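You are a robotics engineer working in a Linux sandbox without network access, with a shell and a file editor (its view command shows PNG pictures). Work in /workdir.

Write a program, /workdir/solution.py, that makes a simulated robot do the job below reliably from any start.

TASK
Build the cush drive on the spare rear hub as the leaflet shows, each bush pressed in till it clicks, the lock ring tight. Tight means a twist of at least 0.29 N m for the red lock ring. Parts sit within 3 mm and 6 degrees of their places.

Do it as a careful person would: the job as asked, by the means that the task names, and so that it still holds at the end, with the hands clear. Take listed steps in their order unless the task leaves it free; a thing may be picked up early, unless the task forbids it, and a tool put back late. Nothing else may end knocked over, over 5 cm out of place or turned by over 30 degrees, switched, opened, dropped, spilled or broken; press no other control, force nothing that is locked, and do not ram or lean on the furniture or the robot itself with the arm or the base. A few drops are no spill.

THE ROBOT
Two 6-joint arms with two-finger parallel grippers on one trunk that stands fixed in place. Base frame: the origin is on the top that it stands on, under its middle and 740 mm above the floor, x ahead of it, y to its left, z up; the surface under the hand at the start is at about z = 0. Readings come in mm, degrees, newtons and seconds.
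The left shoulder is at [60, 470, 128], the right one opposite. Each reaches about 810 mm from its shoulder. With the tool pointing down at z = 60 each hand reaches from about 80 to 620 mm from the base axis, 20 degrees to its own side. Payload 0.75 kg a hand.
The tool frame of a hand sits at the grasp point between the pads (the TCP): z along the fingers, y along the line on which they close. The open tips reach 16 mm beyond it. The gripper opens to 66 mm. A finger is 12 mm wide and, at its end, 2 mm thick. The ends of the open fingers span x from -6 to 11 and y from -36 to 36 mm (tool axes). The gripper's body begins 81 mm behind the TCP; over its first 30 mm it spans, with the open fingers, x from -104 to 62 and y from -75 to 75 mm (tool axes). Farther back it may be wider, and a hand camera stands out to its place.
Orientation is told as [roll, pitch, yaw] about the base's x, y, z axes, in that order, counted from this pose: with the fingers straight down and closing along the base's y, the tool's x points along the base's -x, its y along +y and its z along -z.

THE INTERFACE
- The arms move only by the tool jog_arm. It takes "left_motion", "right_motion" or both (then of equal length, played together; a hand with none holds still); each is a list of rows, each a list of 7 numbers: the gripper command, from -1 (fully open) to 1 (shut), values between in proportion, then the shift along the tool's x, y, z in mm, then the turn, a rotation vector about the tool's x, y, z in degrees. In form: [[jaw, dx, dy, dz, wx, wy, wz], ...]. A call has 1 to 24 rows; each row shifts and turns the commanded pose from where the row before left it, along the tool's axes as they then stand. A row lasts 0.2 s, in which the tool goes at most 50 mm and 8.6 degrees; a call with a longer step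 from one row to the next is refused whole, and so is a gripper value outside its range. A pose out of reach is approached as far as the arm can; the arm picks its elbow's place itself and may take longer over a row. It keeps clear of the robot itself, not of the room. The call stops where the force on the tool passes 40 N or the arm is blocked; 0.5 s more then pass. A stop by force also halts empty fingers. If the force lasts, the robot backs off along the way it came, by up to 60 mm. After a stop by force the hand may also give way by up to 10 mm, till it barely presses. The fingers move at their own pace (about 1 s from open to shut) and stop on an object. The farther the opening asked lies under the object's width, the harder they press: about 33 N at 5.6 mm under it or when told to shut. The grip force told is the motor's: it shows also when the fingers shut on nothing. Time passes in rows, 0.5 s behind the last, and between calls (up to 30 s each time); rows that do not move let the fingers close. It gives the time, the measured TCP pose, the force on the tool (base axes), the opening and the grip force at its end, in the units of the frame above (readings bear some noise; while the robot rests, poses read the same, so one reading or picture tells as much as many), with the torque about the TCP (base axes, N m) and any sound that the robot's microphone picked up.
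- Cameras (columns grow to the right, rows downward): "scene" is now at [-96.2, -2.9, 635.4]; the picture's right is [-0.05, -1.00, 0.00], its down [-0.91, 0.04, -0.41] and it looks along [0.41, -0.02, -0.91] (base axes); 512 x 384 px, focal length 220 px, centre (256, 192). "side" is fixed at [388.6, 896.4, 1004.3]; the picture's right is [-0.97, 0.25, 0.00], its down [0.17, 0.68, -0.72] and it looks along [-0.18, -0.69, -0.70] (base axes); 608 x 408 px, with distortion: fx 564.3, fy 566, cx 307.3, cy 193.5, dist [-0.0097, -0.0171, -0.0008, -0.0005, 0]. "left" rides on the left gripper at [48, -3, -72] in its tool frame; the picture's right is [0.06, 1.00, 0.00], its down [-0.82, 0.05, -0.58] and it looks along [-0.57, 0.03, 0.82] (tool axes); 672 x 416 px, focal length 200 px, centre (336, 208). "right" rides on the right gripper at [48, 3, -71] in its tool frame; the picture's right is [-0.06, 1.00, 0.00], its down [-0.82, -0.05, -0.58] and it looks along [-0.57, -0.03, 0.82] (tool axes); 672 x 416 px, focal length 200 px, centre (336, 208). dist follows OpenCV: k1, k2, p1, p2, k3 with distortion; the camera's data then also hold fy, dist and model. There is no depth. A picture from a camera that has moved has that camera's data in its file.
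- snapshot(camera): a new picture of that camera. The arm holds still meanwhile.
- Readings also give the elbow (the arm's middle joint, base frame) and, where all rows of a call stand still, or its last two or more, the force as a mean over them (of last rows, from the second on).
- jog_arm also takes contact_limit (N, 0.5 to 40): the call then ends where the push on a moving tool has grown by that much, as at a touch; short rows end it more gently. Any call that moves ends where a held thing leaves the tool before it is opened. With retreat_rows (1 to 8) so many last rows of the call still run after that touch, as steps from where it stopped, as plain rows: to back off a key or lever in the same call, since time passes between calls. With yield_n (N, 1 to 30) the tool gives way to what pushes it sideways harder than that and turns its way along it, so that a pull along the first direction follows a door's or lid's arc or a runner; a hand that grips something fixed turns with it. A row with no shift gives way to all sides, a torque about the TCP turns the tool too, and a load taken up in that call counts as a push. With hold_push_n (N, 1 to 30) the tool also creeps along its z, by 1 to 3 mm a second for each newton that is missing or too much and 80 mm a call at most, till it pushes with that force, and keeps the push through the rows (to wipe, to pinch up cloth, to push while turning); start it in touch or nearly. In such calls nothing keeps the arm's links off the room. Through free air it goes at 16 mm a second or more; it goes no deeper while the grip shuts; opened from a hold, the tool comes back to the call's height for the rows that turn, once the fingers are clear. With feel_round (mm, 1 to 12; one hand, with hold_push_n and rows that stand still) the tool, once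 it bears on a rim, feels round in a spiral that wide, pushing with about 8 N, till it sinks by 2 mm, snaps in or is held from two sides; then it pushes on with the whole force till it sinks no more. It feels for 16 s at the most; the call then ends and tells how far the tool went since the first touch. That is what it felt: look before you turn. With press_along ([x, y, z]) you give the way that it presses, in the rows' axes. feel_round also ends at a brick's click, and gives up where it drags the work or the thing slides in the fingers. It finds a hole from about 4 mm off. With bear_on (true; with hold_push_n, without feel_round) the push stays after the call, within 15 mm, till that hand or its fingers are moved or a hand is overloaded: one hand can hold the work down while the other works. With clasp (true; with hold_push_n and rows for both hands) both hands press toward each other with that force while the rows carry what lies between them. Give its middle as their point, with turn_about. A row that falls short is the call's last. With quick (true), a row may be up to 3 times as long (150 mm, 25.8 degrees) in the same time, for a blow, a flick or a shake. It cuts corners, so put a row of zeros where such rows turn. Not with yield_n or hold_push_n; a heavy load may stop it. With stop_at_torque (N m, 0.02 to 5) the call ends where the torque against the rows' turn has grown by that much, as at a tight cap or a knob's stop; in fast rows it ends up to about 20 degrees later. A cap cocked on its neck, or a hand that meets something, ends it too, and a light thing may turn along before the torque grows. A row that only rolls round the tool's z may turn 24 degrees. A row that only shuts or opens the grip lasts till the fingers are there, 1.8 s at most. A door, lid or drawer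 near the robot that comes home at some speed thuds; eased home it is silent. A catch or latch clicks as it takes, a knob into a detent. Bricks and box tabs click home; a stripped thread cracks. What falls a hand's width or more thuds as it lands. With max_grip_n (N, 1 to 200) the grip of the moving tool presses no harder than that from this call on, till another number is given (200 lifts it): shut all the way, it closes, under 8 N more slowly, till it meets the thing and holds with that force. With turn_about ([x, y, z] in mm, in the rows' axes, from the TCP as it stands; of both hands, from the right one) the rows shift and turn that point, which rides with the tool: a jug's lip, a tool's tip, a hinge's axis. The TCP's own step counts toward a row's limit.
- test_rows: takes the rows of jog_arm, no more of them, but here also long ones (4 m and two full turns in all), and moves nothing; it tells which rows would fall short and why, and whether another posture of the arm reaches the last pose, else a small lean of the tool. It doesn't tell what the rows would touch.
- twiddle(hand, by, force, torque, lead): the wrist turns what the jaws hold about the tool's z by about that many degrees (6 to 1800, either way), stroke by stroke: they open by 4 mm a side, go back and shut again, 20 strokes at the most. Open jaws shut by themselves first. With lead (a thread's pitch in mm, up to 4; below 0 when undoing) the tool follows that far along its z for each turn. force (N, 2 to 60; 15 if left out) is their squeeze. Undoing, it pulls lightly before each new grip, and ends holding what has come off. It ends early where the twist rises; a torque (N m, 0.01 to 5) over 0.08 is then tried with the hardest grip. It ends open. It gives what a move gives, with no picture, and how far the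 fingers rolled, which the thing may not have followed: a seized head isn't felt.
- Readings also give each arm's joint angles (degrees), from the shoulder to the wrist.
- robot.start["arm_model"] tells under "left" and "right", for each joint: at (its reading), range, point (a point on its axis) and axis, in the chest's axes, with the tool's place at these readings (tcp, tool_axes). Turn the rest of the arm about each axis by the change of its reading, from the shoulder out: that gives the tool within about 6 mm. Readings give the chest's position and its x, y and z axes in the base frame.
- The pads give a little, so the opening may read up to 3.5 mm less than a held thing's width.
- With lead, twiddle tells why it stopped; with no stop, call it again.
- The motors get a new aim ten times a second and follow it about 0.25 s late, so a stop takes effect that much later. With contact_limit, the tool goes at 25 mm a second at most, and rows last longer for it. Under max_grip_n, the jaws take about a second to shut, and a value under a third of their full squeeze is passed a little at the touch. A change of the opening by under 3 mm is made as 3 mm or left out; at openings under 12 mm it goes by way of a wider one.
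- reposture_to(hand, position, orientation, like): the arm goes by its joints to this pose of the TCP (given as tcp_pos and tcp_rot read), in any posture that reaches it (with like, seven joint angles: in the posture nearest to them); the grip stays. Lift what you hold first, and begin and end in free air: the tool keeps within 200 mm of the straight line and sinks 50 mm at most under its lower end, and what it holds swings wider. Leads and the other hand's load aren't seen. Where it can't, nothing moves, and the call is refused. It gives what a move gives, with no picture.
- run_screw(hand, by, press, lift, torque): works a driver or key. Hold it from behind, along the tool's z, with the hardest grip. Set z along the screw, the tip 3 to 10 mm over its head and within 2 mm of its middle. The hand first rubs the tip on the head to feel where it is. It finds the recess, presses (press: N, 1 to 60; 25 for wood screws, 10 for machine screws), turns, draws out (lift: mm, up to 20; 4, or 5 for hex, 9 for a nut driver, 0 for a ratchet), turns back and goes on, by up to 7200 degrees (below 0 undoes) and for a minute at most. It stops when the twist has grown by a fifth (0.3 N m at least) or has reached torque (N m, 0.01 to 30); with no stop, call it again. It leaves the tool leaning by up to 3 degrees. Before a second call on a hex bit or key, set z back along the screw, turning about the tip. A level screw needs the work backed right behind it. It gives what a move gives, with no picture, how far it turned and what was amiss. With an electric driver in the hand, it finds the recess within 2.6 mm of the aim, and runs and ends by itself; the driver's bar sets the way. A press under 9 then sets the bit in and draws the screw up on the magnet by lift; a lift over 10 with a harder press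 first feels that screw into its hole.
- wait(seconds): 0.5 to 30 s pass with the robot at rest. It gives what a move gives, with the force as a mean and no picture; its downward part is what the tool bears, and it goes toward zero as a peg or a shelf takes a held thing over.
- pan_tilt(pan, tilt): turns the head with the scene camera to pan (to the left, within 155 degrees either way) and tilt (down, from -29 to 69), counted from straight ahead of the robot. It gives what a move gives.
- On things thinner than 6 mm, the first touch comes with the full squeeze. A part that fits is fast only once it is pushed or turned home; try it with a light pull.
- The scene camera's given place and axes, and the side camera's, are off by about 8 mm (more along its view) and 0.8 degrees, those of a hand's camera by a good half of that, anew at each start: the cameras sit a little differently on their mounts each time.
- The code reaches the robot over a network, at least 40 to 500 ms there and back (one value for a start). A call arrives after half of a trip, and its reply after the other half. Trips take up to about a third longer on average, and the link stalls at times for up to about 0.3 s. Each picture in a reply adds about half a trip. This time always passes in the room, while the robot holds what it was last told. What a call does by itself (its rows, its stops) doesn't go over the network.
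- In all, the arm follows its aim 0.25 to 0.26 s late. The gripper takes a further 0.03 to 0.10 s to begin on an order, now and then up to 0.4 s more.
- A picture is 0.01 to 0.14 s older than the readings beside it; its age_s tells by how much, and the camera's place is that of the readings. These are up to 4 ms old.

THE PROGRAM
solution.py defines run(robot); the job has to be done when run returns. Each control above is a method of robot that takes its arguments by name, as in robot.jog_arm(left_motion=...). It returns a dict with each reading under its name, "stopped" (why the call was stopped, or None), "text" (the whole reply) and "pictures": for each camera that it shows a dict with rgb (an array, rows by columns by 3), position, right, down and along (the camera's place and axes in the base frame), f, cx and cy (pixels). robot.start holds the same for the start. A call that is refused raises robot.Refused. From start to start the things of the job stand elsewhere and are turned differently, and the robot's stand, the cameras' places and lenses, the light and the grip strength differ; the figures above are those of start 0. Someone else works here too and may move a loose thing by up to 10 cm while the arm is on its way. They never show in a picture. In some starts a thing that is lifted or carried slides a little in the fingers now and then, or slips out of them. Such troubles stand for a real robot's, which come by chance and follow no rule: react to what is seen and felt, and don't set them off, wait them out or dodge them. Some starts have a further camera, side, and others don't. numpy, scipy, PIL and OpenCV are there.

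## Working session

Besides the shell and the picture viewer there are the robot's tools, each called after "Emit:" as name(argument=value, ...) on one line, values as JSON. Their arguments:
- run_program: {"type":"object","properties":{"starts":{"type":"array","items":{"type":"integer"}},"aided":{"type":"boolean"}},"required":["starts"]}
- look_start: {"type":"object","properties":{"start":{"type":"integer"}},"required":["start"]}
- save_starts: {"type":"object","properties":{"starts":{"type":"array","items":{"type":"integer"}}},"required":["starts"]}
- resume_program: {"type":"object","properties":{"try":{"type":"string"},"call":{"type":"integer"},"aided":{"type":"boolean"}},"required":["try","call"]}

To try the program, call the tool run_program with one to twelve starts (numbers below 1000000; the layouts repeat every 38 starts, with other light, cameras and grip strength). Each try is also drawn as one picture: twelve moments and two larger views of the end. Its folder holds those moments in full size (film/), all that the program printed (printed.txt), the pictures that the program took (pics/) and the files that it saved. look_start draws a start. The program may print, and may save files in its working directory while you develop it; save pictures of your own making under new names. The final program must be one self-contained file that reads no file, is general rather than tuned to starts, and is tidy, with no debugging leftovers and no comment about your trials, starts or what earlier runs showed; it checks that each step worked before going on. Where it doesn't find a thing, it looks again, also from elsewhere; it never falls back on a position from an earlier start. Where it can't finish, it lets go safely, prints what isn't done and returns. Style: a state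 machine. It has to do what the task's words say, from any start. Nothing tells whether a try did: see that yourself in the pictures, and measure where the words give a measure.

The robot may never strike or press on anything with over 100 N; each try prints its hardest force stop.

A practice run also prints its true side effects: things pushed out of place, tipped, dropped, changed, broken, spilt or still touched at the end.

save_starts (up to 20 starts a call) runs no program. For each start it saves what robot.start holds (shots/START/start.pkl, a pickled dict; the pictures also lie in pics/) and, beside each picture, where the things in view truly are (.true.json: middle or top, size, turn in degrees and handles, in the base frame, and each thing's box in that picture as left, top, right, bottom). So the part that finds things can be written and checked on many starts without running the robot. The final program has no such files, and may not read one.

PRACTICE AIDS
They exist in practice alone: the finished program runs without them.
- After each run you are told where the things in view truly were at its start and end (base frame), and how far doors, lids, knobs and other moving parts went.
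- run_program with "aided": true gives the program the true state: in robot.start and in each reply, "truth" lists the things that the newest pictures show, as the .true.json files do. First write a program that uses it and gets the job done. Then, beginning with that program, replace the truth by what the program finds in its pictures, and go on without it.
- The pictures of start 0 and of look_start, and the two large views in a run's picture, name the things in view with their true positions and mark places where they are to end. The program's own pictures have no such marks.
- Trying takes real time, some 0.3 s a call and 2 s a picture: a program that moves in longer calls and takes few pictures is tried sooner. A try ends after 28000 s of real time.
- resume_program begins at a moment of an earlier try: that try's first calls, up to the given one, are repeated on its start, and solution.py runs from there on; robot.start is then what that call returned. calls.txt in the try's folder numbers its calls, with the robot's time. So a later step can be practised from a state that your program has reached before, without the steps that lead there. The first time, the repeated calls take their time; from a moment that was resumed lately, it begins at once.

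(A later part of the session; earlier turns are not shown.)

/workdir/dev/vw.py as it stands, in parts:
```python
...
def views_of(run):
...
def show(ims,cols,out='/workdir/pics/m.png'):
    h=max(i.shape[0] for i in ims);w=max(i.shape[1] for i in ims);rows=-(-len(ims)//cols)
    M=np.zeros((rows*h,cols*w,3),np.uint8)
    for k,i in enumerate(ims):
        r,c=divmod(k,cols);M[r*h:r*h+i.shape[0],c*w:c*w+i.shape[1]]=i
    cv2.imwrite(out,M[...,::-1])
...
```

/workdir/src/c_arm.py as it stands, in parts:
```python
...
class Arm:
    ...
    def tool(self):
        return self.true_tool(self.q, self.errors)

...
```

```bash
cd /workdir && tail -n +15 $(ls -d runs/* | tail -1)/log.txt | sed 's/  */ /g'
```

```text
[57] found orange bush [233.69 143.52 -0.03] 137.0 1.00
[62] again [ 0.01 -0.09 -0.42] 1.00 tilt 0.0
[63] at [-0.34 0.01 0.45] [0.07 0.07 0.3 ] [-0.3 -0.7 2.7] w45.9 
[64] grip 27.1 8.8
[65] lift [-0.64 -1.44 -3.96] [0.06 0.3 0.02] [-0.1 -0.4 -3.8] w26.7 
[66] load [ 0.42 0.13 36.59] moved [-1.42 0.13 1.14] [ 0.06 1.08 -0. ] share 0.92 60 w 26.7
[70] load [ 0.82 0.16 36.28] moved [ 0.4 0.02 -0.31] [ 0.05 0.57 -0. ] share 0.94 60 w 26.7
[74] hover [ 0.16 -0.25 -2.92] [-0.05 -0.01 0.09] [ 0.2 -0.3 1.4] w26.7 
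[75] down 70 [-0.28 -0.45 -2.2 ] [0.11 0.1 0.18] [0.6 0. 2.2] w26.7 
[76] down 62 [-0.51 -0.54 -0.79] [-0.11 0.02 -0.05] [ 0.8 -1.8 2.1] w27.1 
[78] press [ 0.52 -0.58 -4.56] [-1.39 -0.44 0.76] [-3.8 8.2 31. ] w27.1 heard: snap
[79] after [ 0.52 -0.58 -4.56] [-1.39 -0.44 0.76] [-4.1 6.9 30. ] w27.1 
[80] eased [-4. 8.4 31.6]
[82] left [ 2.52 1.51 -25.74] [ 0.38 -0.04 -0.54] [-0.3 -0.6 -4.1] w38.0 
[84] seat [ 1.28 -1.54 -1. ] [ 2.2 3.85 -0.01] 0.68
[84] TRUE [([226.0, 25.0, 76.0], 151.0, 0)]
[88] found orange bush [113.53 162.8 0.1 ] 68.0 1.00
[93] again [ 0.09 -0.11 -0.42] 1.00 tilt 0.0
[94] at [-0.2 0.35 -0.51] [-0.05 0.06 0.09] [ 0.3 -0.5 3.2] w45.9 
[95] grip 26.7 8.1
[96] lift [ 0.49 1.32 -6.58] [0.57 0.13 0.49] [ 0.5 -0.7 -5.7] w26.7 
[97] load [ 0.28 0.04 35.79] moved [-1.37 0.04 1.3 ] [-0.12 0.64 -0. ] share 0.92 59 w 26.7
[103] load [ 0.67 -0.01 35.47] moved [ 0.39 -0.05 -0.32] [ 0.03 0.56 -0. ] share 0.91 58 w 26.7
[105] hover [ 0.3 -0.15 3.38] [-0.2 -0.08 0.09] [ 5.3 -8.3 0.8] w26.7 
[106] down 70 [-0.23 0.26 -2.12] [ 0. -0.02 -0.16] [ 0.9 -1.2 3.8] w26.7 
[107] down 62 [-0.26 -0.43 -2.31] [-0.09 -0.03 -0.18] [ 1.1 -3.6 9.9] w27.4 
[109] press [-0.26 -0.48 -4.08] [-1.23 -0.62 -0.57] [-2.5 4.9 29.9] w27.1 heard: snap
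[110] after [-0.26 -0.48 -4.08] [-1.23 -0.62 -0.57] [-2.9 2.9 29.4] w27.1 
[111] eased [-2.4 3.7 30.3]
[113] left [ -1.76 0.78 -22.89] [-0.28 -0.06 0.47] [ 2.6 -5.3 -2.5] w38.0 
[115] seat [-0.72 -2.04 -1.11] [-1.65 4.29 -0. ] 0.63
[115] TRUE [([226.0, 25.0, 76.0], 151.0, 0), ([278.0, 38.0, 76.0], 57.0, 0)]
[119] found orange bush [ 70.56 109.12 0.09] 143.0 1.00
[124] again [ 0.02 -0. -0.57] 0.99 tilt 0.0
[125] at [ 0.69 0.99 -0.26] [ 0.08 -0.19 -0.05] [-0.5 -0.2 3.3] w45.9 
[126] grip 28.1 8.7
[127] lift [ 0.54 2.34 -5.12] [ 0.52 -0.18 -0.04] [-0.1 -0.2 -4.8] w28.1 
[128] load [-0.25 -0.02 35.76] moved [-1.33 -0.02 1.03] [0.03 0.87 0. ] share 0.90 61 w 28.1
[134] load [ 0.28 0.01 35.04] moved [ 0.53 0.03 -0.72] [-0.04 0.39 0. ] share 0.82 56 w 28.1
[136] hover [ 0.51 -0.13 2.96] [ 0.06 -0.07 0.01] [ 3.7 -13.2 1.8] w28.1 
[137] down 70 [-0.51 1.26 1.47] [-0.53 -0.22 0.07] [ 5.4 -14.3 0.9] w28.1 
[138] down 62 [ 0.25 -0.33 2.38] [-0.62 -0.26 0.02] [0.4 2.4 3.4] w28.1 
[140] press [ 0.58 0.5 -3.41] [-1.45 -0.61 0.19] [-1.7 8.5 29.8] w29.0 heard: snap
[141] after [ 0.58 0.5 -3.41] [-1.45 -0.61 0.19] [-1.4 7.4 29.9] w29.0 
[142] eased [-0.9 7.7 29.8]
[144] left [ -0.95 1.89 -25.29] [-0.24 0.01 -0.32] [ 1.9 -7.8 -1.3] w38.0 
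[146] seat [ 2.01 0.99 -0.66] [3.07 4.9 0. ] 0.72
[146] TRUE [([226.0, 25.0, 76.0], 151.0, 0), ([222.0, -29.0, 76.0], -117.0, 0), ([278.0, 38.0, 76.0], 57.0, 0)]
[153] found orange bush [99.73 49.39 -0.82] -37.0 0.94
[159] again [-0.29 0.27 -0.44] 0.95 tilt 0.0
[160] at [ 0.18 -0.75 -0.54] [-0.09 0.16 -0.1 ] [0.5 3.5 3.2] w45.9 
[161] grip 26.7 8.7
[162] lift [-0.4 -1.45 -4.41] [-0.68 0.29 -0.36] [ 0.8 -1.1 -5.1] w26.7 
[163] load [-1.46 -0.06 33.26] moved [-2.75 -0.06 -1.21] [-0.18 -0.02 -0. ] share 0.85 52 w 26.7
[169] load [-0.57 0.17 32.13] moved [ 0.9 0.24 -1.13] [-0.19 0.77 -0. ] share 0.90 57 w 26.7
[174] hover [-0.76 0.32 -3.9 ] [-0.15 0.14 0.16] [0.9 0.7 2.9] w28.1 
[175] down 70 [-0.4 0.77 -1.09] [-0.15 0.05 0.18] [0.6 2.1 2.5] w28.1 
[176] down 62 [-0.43 0.81 -0.1 ] [-0.14 0.05 0.1 ] [ 1.3 3.2 11.4] w28.1 
[178] press [-0.63 0.21 0.33] [ 1.55 -0.46 0.04] [-2.2 -5. 31.3] w27.7 
[179] after [-0.63 0.21 0.33] [ 1.55 -0.46 0.04] [-1.9 -4.9 31.3] w27.7 
[180] eased [-1.8 -4.3 31.2]
[182] left [ -3.26 -1.46 -18.54] [ 0.4 -0. -0.02] [-0.2 -0.6 -4.4] w37.6 
[184] seat [ 0.48 2.48 -0.22] [ 5.11 0.36 -0.02] 0.62
[184] TRUE [([226.0, 25.0, 76.0], 151.0, 0), ([222.0, -29.0, 76.0], -117.0, 0), ([272.0, -49.0, 77.0], -20.0, 0), ([278.0, 38.0, 76.0], 57.0, 0)]
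[190] found orange bush [163.94 9.3 0.3 ] 116.0 0.89
[195] again [ 0.41 0.06 -0.37] 0.83 tilt 0.0
[196] at [0.11 0.03 0.76] [-0.16 -0.01 0.19] [0. 2.9 2.6] w45.5 
[197] grip 26.7 7.6
[198] lift [0.64 0.23 0.22] [ 0.03 -0.14 0.03] [-0.8 -1.7 -4.9] w26.7 
[199] load [ 0.14 -0.16 37.43] moved [-1.74 -0.16 1.66] [-0.02 -0.11 -0. ] share 0.84 54 w 26.7
[205] load [ 0.64 0.19 36.78] moved [ 0.5 0.35 -0.65] [-0.47 0.41 -0. ] share 0.84 54 w 26.7
[210] hover [-0.18 -0.69 -5.05] [ 0.14 -0.15 -0.04] [ 6.9 12.9 1. ] w28.1 
[211] down 70 [-0.7 0.91 4.16] [0.55 0.12 0.06] [ 1.1 1.5 12.6] w28.1 
[212] down 62 [-0.42 1.43 9.79] [ 0.64 -0.09 0.27] [ 0.8 0.6 13.6] w27.4 
[214] press [0.26 1.59 5.44] [ 1.99 -1.15 0.09] [ 0.5 0.1 29.3] w26.7 
[215] after [0.26 1.59 5.44] [ 1.99 -1.15 0.09] [-0.4 0.6 30.1] w26.7 
[216] eased [ 0.3 0.2 29.3]
[218] left [ 0.03 -1.05 7.2 ] [ 2.53 -1.25 -0.05] [-0.4 0. -3.8] w37.6 stops so far: 1, the hardest at 43 N
[220] seat [-3.88 0.54 -4.17] [ 0.8 -2.96 -0.01] 0.27
[220] TRUE [([307.0, -10.0, 86.0], 111.0, 23), ([226.0, 25.0, 76.0], 151.0, 0), ([222.0, -29.0, 76.0], -117.0, 0), ([272.0, -49.0, 77.0], -20.0, 0), ([278.0, 38.0, 76.0], 57.0, 0)]
[227] found blue spacer [325.44 352.99 -0.5 ] 27.0 0.72
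[232] again [0.19 0.01 0.25] 0.84 tilt 0.0
[233] at [0.2 1.3 0.31] [ 0.11 -0.02 -0.14] [-0.1 0.1 3.3] w47.9 stops so far: 1, the hardest at 43 N
[234] grip 28.7 19.1
[235] lift [-0.68 2.51 -2.87] [ 0.21 -0.1 -0.33] [-0.3 -1. -4.9] w28.7 stops so far: 1, the hardest at 43 N
[236] load [-0.11 0.06 18.44] moved [-1.56 0.06 -0.87] [-0.12 -0.19 -0. ] share 0.89 54 w 28.7
[240] load [-3.19 -0.08 22.37] moved [-3.08 -0.14 3.93] [-0.27 5.24 -0.01] share 0.62 39 w 28.7
[245] hover [ 0.32 0.15 -5.42] [0.24 0.25 0.05] [-0.5 0.3 2.7] w28.7 stops so far: 1, the hardest at 43 N
[246] down 135 [ 0.25 -0.23 2.28] [-0.39 -0.14 -0.22] [ 5.4 -13.3 2.6] w28.7 stops so far: 1, the hardest at 43 N
[247] down 110 [-0.08 -2.31 4.61] [-1.23 -0.49 -0.21] [ 2. -7.3 4.7] w29.0 stops so far: 1, the hardest at 43 N
[248] down 85 [ 0.6 -2.12 3.66] [-1.27 -0.34 -0.09] [ 0.9 -7.6 4.2] w28.7 stops so far: 1, the hardest at 43 N
[249] down 78 [-0.12 -1.43 5.73] [-0.79 -0.2 -0.08] [ 2.5 -6.6 5.4] w29.0 stops so far: 1, the hardest at 43 N
[250] eased [ 3. -7.4 4.3]
[252] left [-1.74 1.88 0.32] [-0.16 0.23 0.02] [ 0.9 -0.7 -4.6] w37.0 stops so far: 1, the hardest at 43 N
[254] seat [ 0.5 -1.17 -1.31] [-4.75 -0.85 -0.02] 0.46
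[254] TRUE [([261.0, -4.0, 84.0], -14.0, 0)]
[258] found drive flange [387.42 155.67 -0.79] 134.1 0.90
[263] again [-0.23 0.06 -0.1 ] 0.84 tilt 0.0
[264] at [ 0.5 0.35 -0.27] [ 0.17 0.04 -0.23] [ 0. -0.7 3.2] w61.7 stops so far: 1, the hardest at 43 N
[265] grip 43.6 33.0
[266] lift [-0.19 1.61 -7.02] [0.44 0.18 0. ] [ 0.6 -0.3 -6.8] w43.6 stops so far: 1, the hardest at 43 N
[267] load [ 1.09 0.04 47.13] moved [-0.71 0.04 -2.61] [-0.05 -0.55 0.49] share 0.65 81 w 43.6
[271] load [ 1.08 0.07 47.15] moved [-0.01 0.03 0.02] [-0.1 0. 0.02] share 0.59 74 w 43.6
[276] hover [-0.69 -1.06 -7.31] [-0.08 0.03 0.05] [ 1. -1. 1.] w43.6 stops so far: 1, the hardest at 43 N
[277] down 135 [1.46 0.44 1.05] [0.18 0.01 0.08] [ 6.8 -16.9 2.2] w43.6 stops so far: 1, the hardest at 43 N
[278] down 120 [-0.38 0.36 -0.36] [ 0.17 0.04 -0. ] [ 6.8 -16.4 0.9] w43.6 stops so far: 1, the hardest at 43 N
[279] down 100 [-0.46 -0.08 2.85] [-0.21 -0.14 -0.07] [ 6.2 -13. 0.4] w43.6 stops so far: 1, the hardest at 43 N
[280] down 93 [-0.57 0.21 6.36] [-0.36 -0.13 -0.22] [ 0.7 -6.2 16.7] w43.6 stops so far: 1, the hardest at 43 N
[281] load [-1.29 0.42 46.81] moved [-2.37 0.35 -0.34] [-0.53 -3.86 0.16] share 0.74 95 w 43.6
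[282] down 84 [-0.49 0.43 14.9 ] [-1.34 -0.84 -0.2 ] [-6. 12.7 7.5] w43.6 stops so far: 1, the hardest at 43 N
[283] down 76 [ 0.2 0.01 18.24] [-1.8 -0.86 0.61] [ 1. -2.6 19.4] w43.6 stops so far: 1, the hardest at 43 N
[284] down 70 [ 0.19 -0.01 23.8 ] [-2.38 -0.83 0.48] [-0.2 -4.7 27.3] w43.6 stops so far: 1, the hardest at 43 N
[285] press [ 0.01 -0.11 21.3 ] [-1.96 -0.58 0.03] [-2.6 4.4 12. ] w43.6 stops so far: 1, the hardest at 43 N
[286] eased [-7.2 16.2 6.2]
[288] left [-0.39 1.9 10.31] [-0.74 -0.52 0.25] [-5. 13. -5.] w56.4 stops so far: 1, the hardest at 43 N
[290] seat [-1.55 -1.53 9.88] [ 4.08 0.41 -8.84] 0.27
[290] TRUE [([257.0, -6.0, 114.0], 112.0, 3)]
[297] found sprocket [ 360.97 -250.62 19.53] -71.4 0.82
[305] again [ 0.04 -0.03 0.35] 0.82 tilt 0.0
[306] at [0.27 0.12 3.27] [ 0.34 -0.24 0.33] [0.6 0.5 8.9] w39.6 stops so far: 1, the hardest at 43 N
[307] grip 28.4 32.8
[308] lift [-2.43 -1.93 -6.63] [-0.06 0.5 0.07] [-0.4 -0.1 -6.9] w28.4 stops so far: 1, the hardest at 43 N
[309] load [73.5 -0.59 6.15] moved [-2.67 -0.59 -4.59] [-0.16 3.84 -0.61] share 0.76 61 w 28.4
[309] TRUE [([354.0, -250.0, 46.0], -89.0, 5)]
[309] [{'name': 'quick-change sprocket', 'centre': [354.0, -250.0, 46.0], 'size': [208.0, 208.0, 6.0], 'yaw': -89.0, 'tilt': 5, 'foot_top_z': [30.0, 61.0]}]
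```

```bash
cd /workdir && export OMP_NUM_THREADS=1 && cat > dev/t24.py <<'E'
from vw import *
V,hub,C=views_of('012')
R=[c for c in C[1:] if c[0]!='cal'];D=[]
for n,v in V.items():
    if n>52:
        a=v.arm;a.link.reply=R[n-2][2];D.append(v.tool[:3,3]-a.tool[:3,3])
print(np.abs(D).mean(0),np.abs(D).max(0))
print(R[216][2]['text'][-400:], R[216][2]['stopped'],R[217][2]['stopped'])
ims=[V[n].rgb[::-1,::-1] for n in (205,236,240,254,271,309)]
show(ims,2)
E
cd dev; python3 t24.py
```

```text
[0.19 0.25 0.74] [0.67 0.65 1.97]
3.0, 335.1]
right joints allow a turn about the tool's z of: [290.0, -60.0]
chest position: [-0.0, 0.1, 128.0]
chest axes: [[1.0, 0.0, 0.0], [0.0, 1.0, 0.0], [0.0, 0.0, 1.0]]
head pan, tilt: [3.7, 65.1]
stops so far: 1, the hardest at 43 N
stopped in row 1 (right hand): the force on the tool passed its limit at 43 N (the readings are from after the stop); the commanded pose is now the measured one stopped in row 1 (right hand): the force on the tool passed its limit at 43 N (the readings are from after the stop); the commanded pose is now the measured one None
```

View /workdir/pics/m.png

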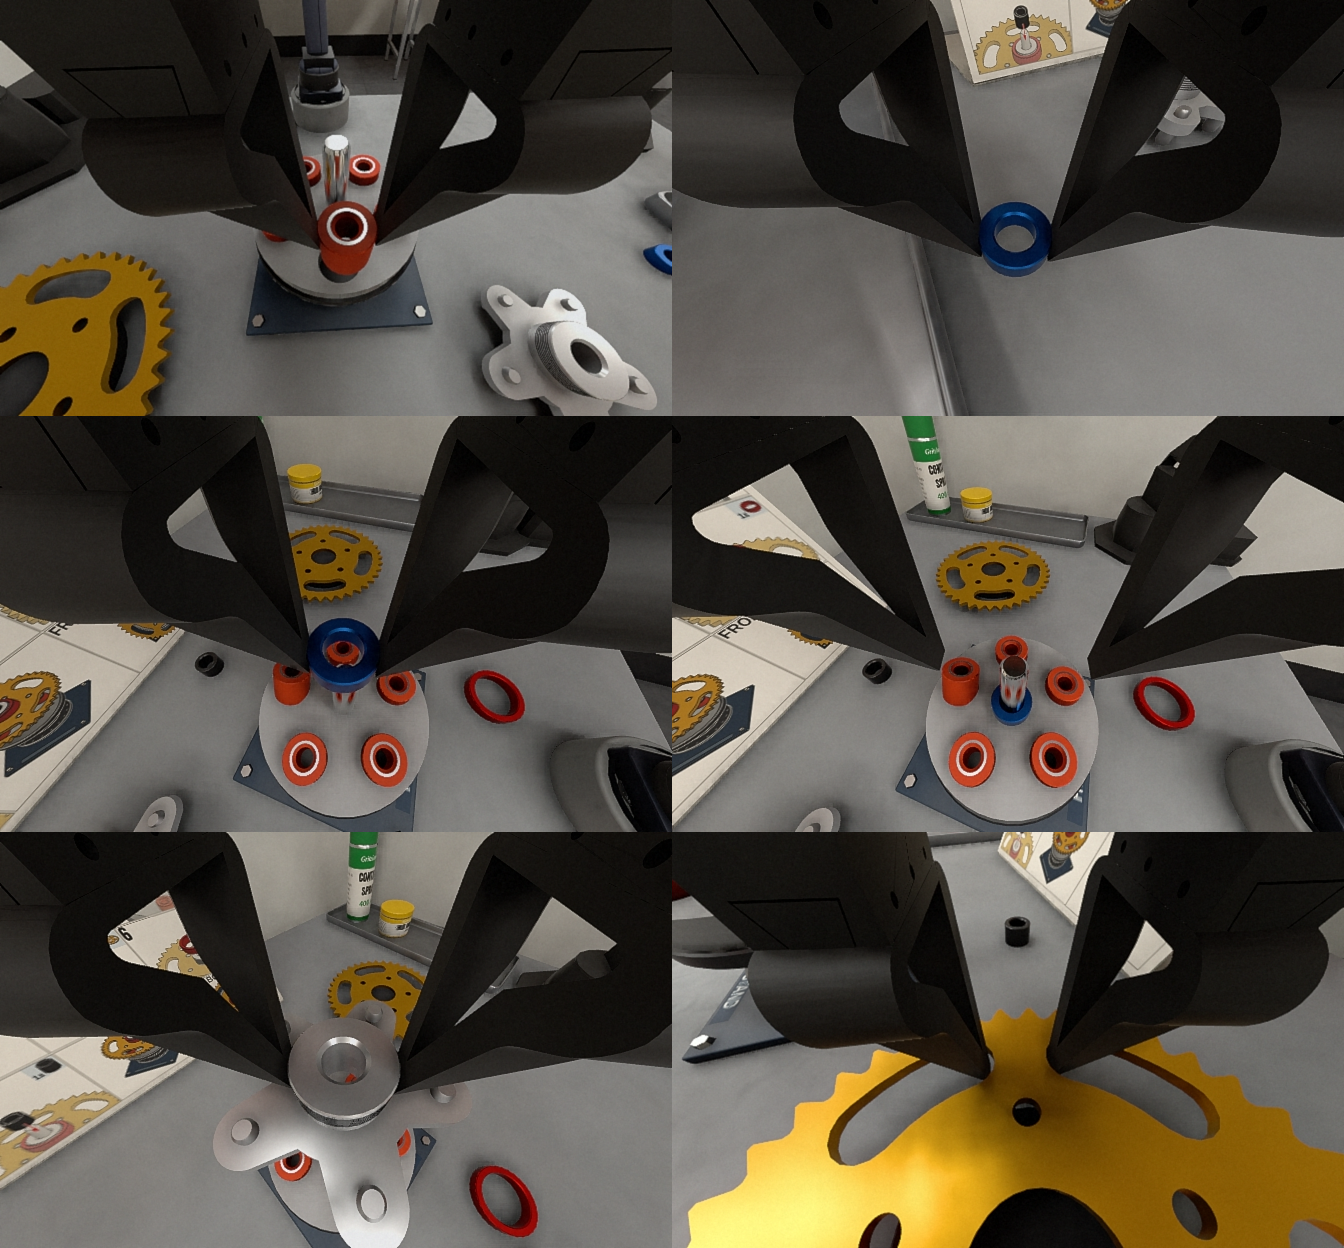

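```bash
cd /workdir; ls; ls dev runs; wc -l src/*.py; cat build.sh; cat src/0_head.py src/a_geom.py
```

```text
build.sh
dev
lst.py
mont.py
pics
rm.py
runs
shots
solution.py
src
start0
dev:
X004.pkl
__pycache__
base0.py
exp0.py
exp1.py
exp2.py
kin_t.py
lib.py
plot.py
rec.py
sol.py
st.py
t1.py
t10.py
t11.py
t12.py
t13.py
t14.py
t15.py
t16.py
t17.py
t18.py
t19.py
t2.py
t20.py
t21.py
t22.py
t23.py
t24.py
t3.py
t4.py
t5.py
t6.py
t7.py
t8.py
t9.py
vis0.py
vw.py

runs:
003_start0
004_start2
005_start2
006_start2
007_start22
007_start24
007_start6
008_start24
009_start24
010_start24
011_start24
012_start24
    7 src/0_head.py
  146 src/a_geom.py
  255 src/b_vision.py
  143 src/b_x_parts.py
  209 src/c_arm.py
  119 src/d_room.py
  879 total
#!/bin/bash
cd /workdir
python3 - <<'P'
import glob
parts=[open(f).read().strip('\n') for f in sorted(glob.glob('src/*.py'))]
open('dev/sol.py','w').write('\n\n\n'.join(parts)+'\n')
P
"""Builds the cush drive on the spare rear hub."""

import math

import cv2
import numpy as np
from scipy.spatial.transform import Rotation
# ---------------------------------------------------------------- geometry

DOWN = np.diag([-1.0, 1.0, -1.0])
UP = np.array([0.0, 0.0, 1.0])


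def rot(vector):
    """Rotation matrix of a rotation vector in degrees."""
    return cv2.Rodrigues(np.radians(np.asarray(vector, float)))[0]


def rotvec(matrix):
    return Rotation.from_matrix(matrix[:3, :3]).as_rotvec(degrees=True)


def rot_y(angle):
    c, s = math.cos(math.radians(angle)), math.sin(math.radians(angle))
    return np.array([[c, 0, s], [0, 1, 0], [-s, 0, c]])


def rot_z(angle):
    c, s = math.cos(math.radians(angle)), math.sin(math.radians(angle))
    return np.array([[c, -s, 0], [s, c, 0], [0, 0, 1]])


def pose(position=(0, 0, 0), rotation=None):
    out = np.eye(4)
    out[:3, 3] = position
    if rotation is not None:
        out[:3, :3] = rotation
    return out


def small_pose(change):
    """Pose of a shift (first three numbers) and a rotation vector (last three)."""
    return pose(change[:3], rot(change[3:]))


def inverse(frame):
    return pose(-frame[:3, :3].T @ frame[:3, 3], frame[:3, :3].T)


def apply(frame, points):
    return np.asarray(points, float) @ frame[:3, :3].T + frame[:3, 3]


def shifted(frame, shift):
    return pose(frame[:3, 3] + shift, frame[:3, :3])


def raised(frame, height):
    return shifted(frame, UP * height)


def at_height(frame, height):
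    return raised(frame, height - frame[2, 3])


def heading(vector):
    return math.degrees(math.atan2(vector[1], vector[0]))


def toward(angle):
    return np.array([math.cos(math.radians(angle)), math.sin(math.radians(angle)), 0.0])


def wrap(angle, period=360.0):
    return (angle + period / 2) % period - period / 2


def flat_distance(a, b):
    return math.hypot(a[0] - b[0], a[1] - b[1])


def lean(frame):
    """Angle between a frame's z axis and the vertical."""
    return math.degrees(math.acos(np.clip(frame[2, 2], -1, 1)))


def hand_pose(position, yaw, tilt=0.0):
    """Fingers down, the camera facing `yaw`, the fingers swung that way by `tilt`."""
    return pose(position, rot_z(yaw) @ rot_y(-tilt) @ DOWN)


# ---------------------------------------------------------------- arm kinematics

SIGN = {"left": -1, "right": 1}
UPPER_ARM = np.array([59.55, 0.0, 300.0])
FOREARM = 300.0
WRIST_TO_TCP = 199.8
WRIST_REACH = 593.0
JOINT_LOW = np.array([-170, -95, 35, -80, 20, -168])
JOINT_HIGH = np.array([170, 66, 172, 80, 120, 168])


def shoulder(side):
    return np.array([60.0, -470.0 * SIGN[side], 128.0])


def forward(side, q):
    sign = SIGN[side]
    turn = rot_z(sign * q[0]) @ rot_y(q[1])
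    place = shoulder(side) + turn @ UPPER_ARM
    turn = turn @ rot_y(q[2])
    place = place + turn[:, 2] * FOREARM
    turn = turn @ rot_z(sign * q[3]) @ rot_y(q[4]) @ rot_z(sign * q[5])
    return pose(place + turn[:, 2] * WRIST_TO_TCP, turn)


def joints(side, tool):
    """Elbow-up joint angles of a tool pose; the arm stays stretched for poses beyond it."""
    sign = SIGN[side]
    wrist = tool[:3, 3] - tool[:3, 2] * WRIST_TO_TCP - shoulder(side)
    upper = math.hypot(UPPER_ARM[0], UPPER_ARM[2])
    crank = math.atan2(UPPER_ARM[0], UPPER_ARM[2])
    bend = math.acos(max(-1.0, min(1.0, (wrist @ wrist - upper ** 2 - FOREARM ** 2) / (2 * upper * FOREARM))))
    lift = (math.atan2(math.hypot(wrist[0], wrist[1]), wrist[2]) - crank
            - math.atan2(FOREARM * math.sin(bend), upper + FOREARM * math.cos(bend)))
    swing, lift, elbow = heading(wrist), math.degrees(lift), math.degrees(bend + crank)
    rest = (rot_z(swing) @ rot_y(lift + elbow)).T @ tool[:3, :3]
    roll = math.degrees(math.atan2(rest[1, 2], rest[0, 2]))
    pitch = math.degrees(math.acos(max(-1.0, min(1.0, rest[2, 2]))))
    spin = math.degrees(math.atan2(rest[2, 1], -rest[2, 0]))
    return np.array([sign * swing, lift, elbow, sign * roll, pitch, sign * spin])


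def within_reach(side, tool):
    """The pose, leaning outward about its TCP as far as the arm needs to get there."""
    axis = np.cross(toward(heading(tool[:3, 3] - shoulder(side))), UP)
    for angle in np.arange(0, 50, 0.5):
        turn = rot(axis * angle) @ tool[:3, :3]
        if np.linalg.norm(tool[:3, 3] - turn[:, 2] * WRIST_TO_TCP - shoulder(side)) < WRIST_REACH:
            break
    return pose(tool[:3, 3], turn)


def read_pose(reply, side):
    turn = Rotation.from_euler("xyz", reply[side + "_tcp_rot"], degrees=True).as_matrix()
    return pose(reply[side + "_tcp_pos"], turn @ DOWN)


def joint_lag(q):
    """How far the motors' aim leads each joint while its angle falls (first) and rises (second)."""
    stretch = 306 * math.sin(math.radians(q[1] + 11.2)) + FOREARM * math.sin(math.radians(q[1] + q[2]))
    return (np.array([-0.17, -max(0.4, 0.005 * stretch - 0.43), -0.6, -0.18, -0.2, -0.2]),
            np.array([0.17, 0.6, 0.2, 0.18, 0.3, 0.2]))
```

```bash
cd /workdir; cat src/b_vision.py
```

```text
# ---------------------------------------------------------------- pictures

class View:
    """A picture with its camera's pose."""

    def __init__(self, picture, frame=None):
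        self.rgb = np.ascontiguousarray(picture["rgb"][..., :3])
        self.focal = picture["f"]
        self.centre = np.array([picture["cx"], picture["cy"]]) - 0.5
        self.frame = self.told_frame(picture) if frame is None else frame
        self.hidden = np.zeros(self.rgb.shape[:2], bool)
        self.colour = cv2.GaussianBlur(self.rgb.astype(np.float32), (0, 0), 0.7)
        self.grey = self.colour.mean(axis=2)

    @staticmethod
    def told_frame(picture):
        axes = np.array([picture["right"], picture["down"], picture["along"]], float).T
        return pose(picture["position"], Rotation.from_matrix(axes).as_matrix())

    @property
    def eye(self):
        return self.frame[:3, 3]

    def project(self, points):
        local = (np.asarray(points, float) - self.eye) @ self.frame[:3, :3]
        return local[..., :2] / np.maximum(local[..., 2:], 1e-3) * self.focal + self.centre

    def on_level(self, pixels, height):
        pixels = np.asarray(pixels, float)
        rays = np.concatenate([(pixels - self.centre) / self.focal, np.ones(pixels.shape[:-1] + (1,))], -1)
        rays = rays @ self.frame[:3, :3].T
        return self.eye + rays * ((height - self.eye[2]) / np.minimum(rays[..., 2:], -1e-6))

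    def hide(self, points):
        """Marks what lies behind a polygon as not seen."""
        corners = np.clip(np.rint(self.project(points)), -9000, 9000).astype(np.int32)
        self.hidden |= cv2.fillPoly(np.zeros(self.hidden.shape, np.uint8), [corners], 1) > 0

    def shows(self, pixels, border=2):
        rows, columns = self.hidden.shape
        inside = ((pixels[..., 0] >= border) & (pixels[..., 0] < columns - 1 - border)
                  & (pixels[..., 1] >= border) & (pixels[..., 1] < rows - 1 - border))
        return inside & ~nearest(self.hidden, pixels)

    def from_above(self, image, low, high, height, step):
        """The image laid onto a level plane; rows run along x and columns along y."""
        x, y = np.meshgrid(np.arange(low[0], high[0], step), np.arange(low[1], high[1], step), indexing="ij")
        return sample(image, self.project(np.stack([x, y, np.full(x.shape, float(height))], -1)))


def nearest(image, pixels):
    columns = np.clip(np.rint(pixels[..., 0]), 0, image.shape[1] - 1).astype(int)
    rows = np.clip(np.rint(pixels[..., 1]), 0, image.shape[0] - 1).astype(int)
    return image[rows, columns]


def sample(image, pixels):
    grid = np.clip(pixels, -1e4, 1e4).astype(np.float32)
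    flat = grid.reshape(grid.shape[0], -1, 2)
    values = cv2.remap(image, flat, None, cv2.INTER_LINEAR, borderMode=cv2.BORDER_REPLICATE)
    return values.reshape(pixels.shape[:-1] + image.shape[2:])


class Edges:
    """Points on a model's edges, each with the edge's direction and the way across it.

    `rise` is +1 where the image should brighten across the edge, -1 where it should darken
    and 0 where it may do either. `layer` picks the image in which the edge is sought.
    """

    def __init__(self, points, along, across, rise, layer=0):
        self.points = np.asarray(points, float).reshape(-1, 3)
        count = len(self.points)
        self.along = np.broadcast_to(along, (count, 3)).astype(float)
        self.across = np.broadcast_to(across, (count, 3)).astype(float)
        self.rise = np.broadcast_to(rise, count).astype(float)
        self.layer = np.broadcast_to(layer, count).astype(int)

    def fields(self):
        return self.points, self.along, self.across, self.rise, self.layer

    def __add__(self, other):
        return Edges(*[np.concatenate(pair) for pair in zip(self.fields(), other.fields())])

    def __getitem__(self, keep):
        return Edges(*[field[keep] for field in self.fields()])

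    def __len__(self):
        return len(self.points)


def arc(centre, radius, count, rise, layer=0, start=0.0, span=360.0):
    angles = np.radians(start + (np.arange(count) + 0.5) * span / count)
    outward = np.stack([np.cos(angles), np.sin(angles), 0 * angles], 1)
    return Edges(np.asarray(centre, float) + radius * outward, np.cross(UP, outward), outward, rise, layer)


def stroke(start, end, across, count, rise, layer=0):
    start, end = np.asarray(start, float), np.asarray(end, float)
    shares = (np.arange(count)[:, None] + 0.5) / count
    return Edges(start + shares * (end - start), (end - start) / np.linalg.norm(end - start), across, rise, layer)


def joined(pieces):
    return Edges(*[np.concatenate(field) for field in zip(*[piece.fields() for piece in pieces])])


def edge_pixels(view, frame, edges):
    """Where the edge points fall in the picture, with the unit directions along and across."""
    pixels = view.project(apply(frame, edges.points))
    along = view.project(apply(frame, edges.points + 0.05 * edges.along)) - pixels
    along /= np.maximum(np.linalg.norm(along, axis=1, keepdims=True), 1e-9)
    across = np.stack([along[:, 1], -along[:, 0]], 1)
    outward = view.project(apply(frame, edges.points + 0.05 * edges.across)) - pixels
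    return pixels, along, across * np.where((outward * across).sum(1) < 0, -1, 1)[:, None]


def seek_edges(layers, edges, pixels, along, across, reach):
    """Offset and contrast of the strongest fitting edge within `reach` pixels of each point."""
    steps = np.arange(-reach - 1, reach + 1.01, 0.25)
    lines = pixels[:, None, None] + steps[:, None, None] * across[:, None, None] \
        + np.array([-0.8, 0, 0.8])[:, None] * along[:, None, None]
    profiles = np.zeros((len(edges), len(steps)))
    for index in np.unique(edges.layer):
        mine = edges.layer == index
        profiles[mine] = sample(layers[index], lines[mine]).mean(axis=2)
    slopes = profiles[:, 6:] - profiles[:, :-6]
    slopes = np.where(edges.rise[:, None] == 0, np.abs(slopes), slopes * edges.rise[:, None])
    places = steps[3:-3]
    best = (slopes * (1 - 0.35 * (places / (reach + 0.5)) ** 2)).argmax(axis=1)
    rows = np.arange(len(best))
    for _ in range(3):
        best = np.clip(best, 1, len(places) - 2)
        best = best + np.stack([slopes[rows, best + k] for k in (-1, 0, 1)]).argmax(axis=0) - 1
    at_end = (best == 0) | (best == len(places) - 1)
    best = np.clip(best, 1, len(places) - 2)
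    before, peak, after = (slopes[rows, best + k] for k in (-1, 0, 1))
    fine = np.clip(0.5 * (before - after) / np.minimum(before - 2 * peak + after, -1e-9), -1, 1)
    return places[best] + 0.25 * fine, np.where(at_end, 0, peak)


class Fit:
    """A fitted pose, the share of its visible edge points that match, and its information matrix."""

    def __init__(self, frame, share, count, information):
        self.frame, self.share, self.count, self.information = frame, share, count, information


def fit_model(view, layers, outline, frame, spread, reaches, contrast=6.0):
    """Pulls a model's edges onto those of the picture.

    `outline` gives the edges seen from an eye in the model's frame. `spread` tells by how many
    mm and degrees, in the model's axes, the pose may stray from `frame`.
    """
    start, stiffness = frame, 1 / np.asarray(spread, float) ** 2
    share, count, information = 0.0, 0, np.zeros((6, 6))
    for reach in reaches:
        edges = outline(apply(inverse(frame), view.eye))
        edges = edges[view.shows(view.project(apply(frame, edges.points)))]
        if len(edges) < 8:
            return Fit(frame, 0.0, 0, information)
        pixels, along, across = edge_pixels(view, frame, edges)
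        offsets, strength = seek_edges(layers, edges, pixels, along, across, reach)
        slopes = np.stack([((view.project(apply(frame @ small_pose(0.01 * unit), edges.points)) - pixels)
                            * across).sum(1) / 0.01 for unit in np.eye(6)], 1)
        trust = np.clip(strength / contrast - 0.6, 0, 1)
        away = inverse(start) @ frame
        away = np.concatenate([away[:3, 3], rotvec(away)])
        step = np.zeros(6)
        for scale in np.geomspace(reach, max(0.35, reach / 8), 6):
            weights = trust / (1 + ((offsets - slopes @ step) / scale) ** 2) ** 2 / 0.5 ** 2
            information = slopes.T @ (slopes * weights[:, None])
            step = np.linalg.solve(information + np.diag(stiffness), slopes.T @ (weights * offsets) - stiffness * away)
        frame = frame @ small_pose(step)
        count = int(((np.abs(offsets - slopes @ step) < 0.7) & (strength > contrast)).sum())
        share = count / len(edges)
    return Fit(frame, share, count, information)


def slide_model(view, layers, outline, frames, shifts, gap=2.0, cap=25.0):
    """The best of some poses, each tried at many shifts, by the contrast across the model's edges."""
    best_score, best_frame = -np.inf, frames[0]
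    for frame in frames:
        edges = outline(apply(inverse(frame), view.eye))
        edges = edges[::max(1, len(edges) // 110)]
        across = edge_pixels(view, frame, edges)[2] * gap
        pixels = view.project(apply(frame, edges.points)[None] + shifts[:, None])
        steps = np.zeros(pixels.shape[:2])
        for index in np.unique(edges.layer):
            mine = edges.layer == index
            steps[:, mine] = (nearest(layers[index], pixels[:, mine] + across[mine])
                              - nearest(layers[index], pixels[:, mine] - across[mine]))
        steps = np.where(edges.rise == 0, np.abs(steps), steps * edges.rise)
        scores = (np.clip(steps, -cap, cap) * view.shows(pixels)).mean(axis=1)
        if scores.max() > best_score:
            best_score, best_frame = scores.max(), shifted(frame, shifts[scores.argmax()])
    return best_frame, best_score


def grid(reach, step, heights=(0,)):
    line = np.arange(-reach, reach + step / 2, step)
    return np.stack(np.meshgrid(line, line, heights), -1).reshape(-1, 3).astype(float)


# ---------------------------------------------------------------- the hub

HUB_TOP = 77.0
HUB_RADIUS = 68.0
PITCH_RADIUS = 46.0
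POCKET_RADIUS = 15.1
AXLE_RADIUS = 8.5
AXLE_TOP = 142.5


def five_places(radius=PITCH_RADIUS, height=0.0, turn=0.0):
    return np.array([radius * toward(72 * k + turn) + UP * height for k in range(5)])


HUB_EDGES = joined([arc((0, 0, 0), HUB_RADIUS, 100, -1)] + [arc(p, POCKET_RADIUS, 30, 1) for p in five_places()])


def spot_hub(view):
    """The hub's face in a wide view, and how well it matches."""
    step, half, low = 2.0, 76, np.array([50.0, -350.0])
    level = view.from_above(view.grey, low, (600, 350), HUB_TOP, step)
    x, y = np.meshgrid(*[np.arange(-half, half + 1, step)] * 2, indexing="ij")
    mask = (np.hypot(x, y) < HUB_RADIUS + 6).astype(np.float32)
    best = (-1.0, None)
    for turn in range(-36, 36, 4):
        face = np.hypot(x, y) < HUB_RADIUS
        for pocket in five_places(turn=turn):
            face &= np.hypot(x - pocket[0], y - pocket[1]) > POCKET_RADIUS
        pattern = cv2.GaussianBlur(face.astype(np.float32), (0, 0), 1)
        scores = np.nan_to_num(cv2.matchTemplate(level, pattern, cv2.TM_CCOEFF_NORMED, mask=mask), posinf=0, neginf=0)
        if scores.max() > best[0]:
            place = low + half + step * np.array(np.unravel_index(scores.argmax(), scores.shape))
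            best = (float(scores.max()), pose([*place, HUB_TOP], rot_z(turn)))
    return best[1], best[0]


def fit_hub(view, guess, doubt):
    """The empty hub's pose in a hand picture, from a guess that may be `doubt` mm off."""
    layers, outline = [view.grey], lambda eye: HUB_EDGES
    if doubt > 4:
        turns = [guess @ pose(rotation=rot_z(turn)) for turn in (-8, -4, 0, 4, 8)]
        guess = slide_model(view, layers, outline, turns, grid(doubt, 3, (-16, -8, 0, 8, 16)), gap=3)[0]
    return fit_model(view, layers, outline, guess, [30, 30, 30, 10, 10, 10], (7, 5, 4, 3, 2, 2), contrast=8)


def spot_leaflet(view, hub):
    """The foot of the leaflet's bright face behind the hub; its x axis points into the leaflet."""
    foot = stroke((0, -170, 0), (0, 170, 0), (1, 0, 0), 60, 1)
    frames = [pose([hub[0, 3], 0, 0], rot_z(turn)) for turn in range(-12, 13, 2)]
    shifts = np.array([(x, y, 0.0) for x in range(160, 320, 3) for y in range(-150, 151, 50)])
    return slide_model(view, [view.grey], lambda eye: foot, frames, shifts, gap=1.5, cap=50)[0]
```

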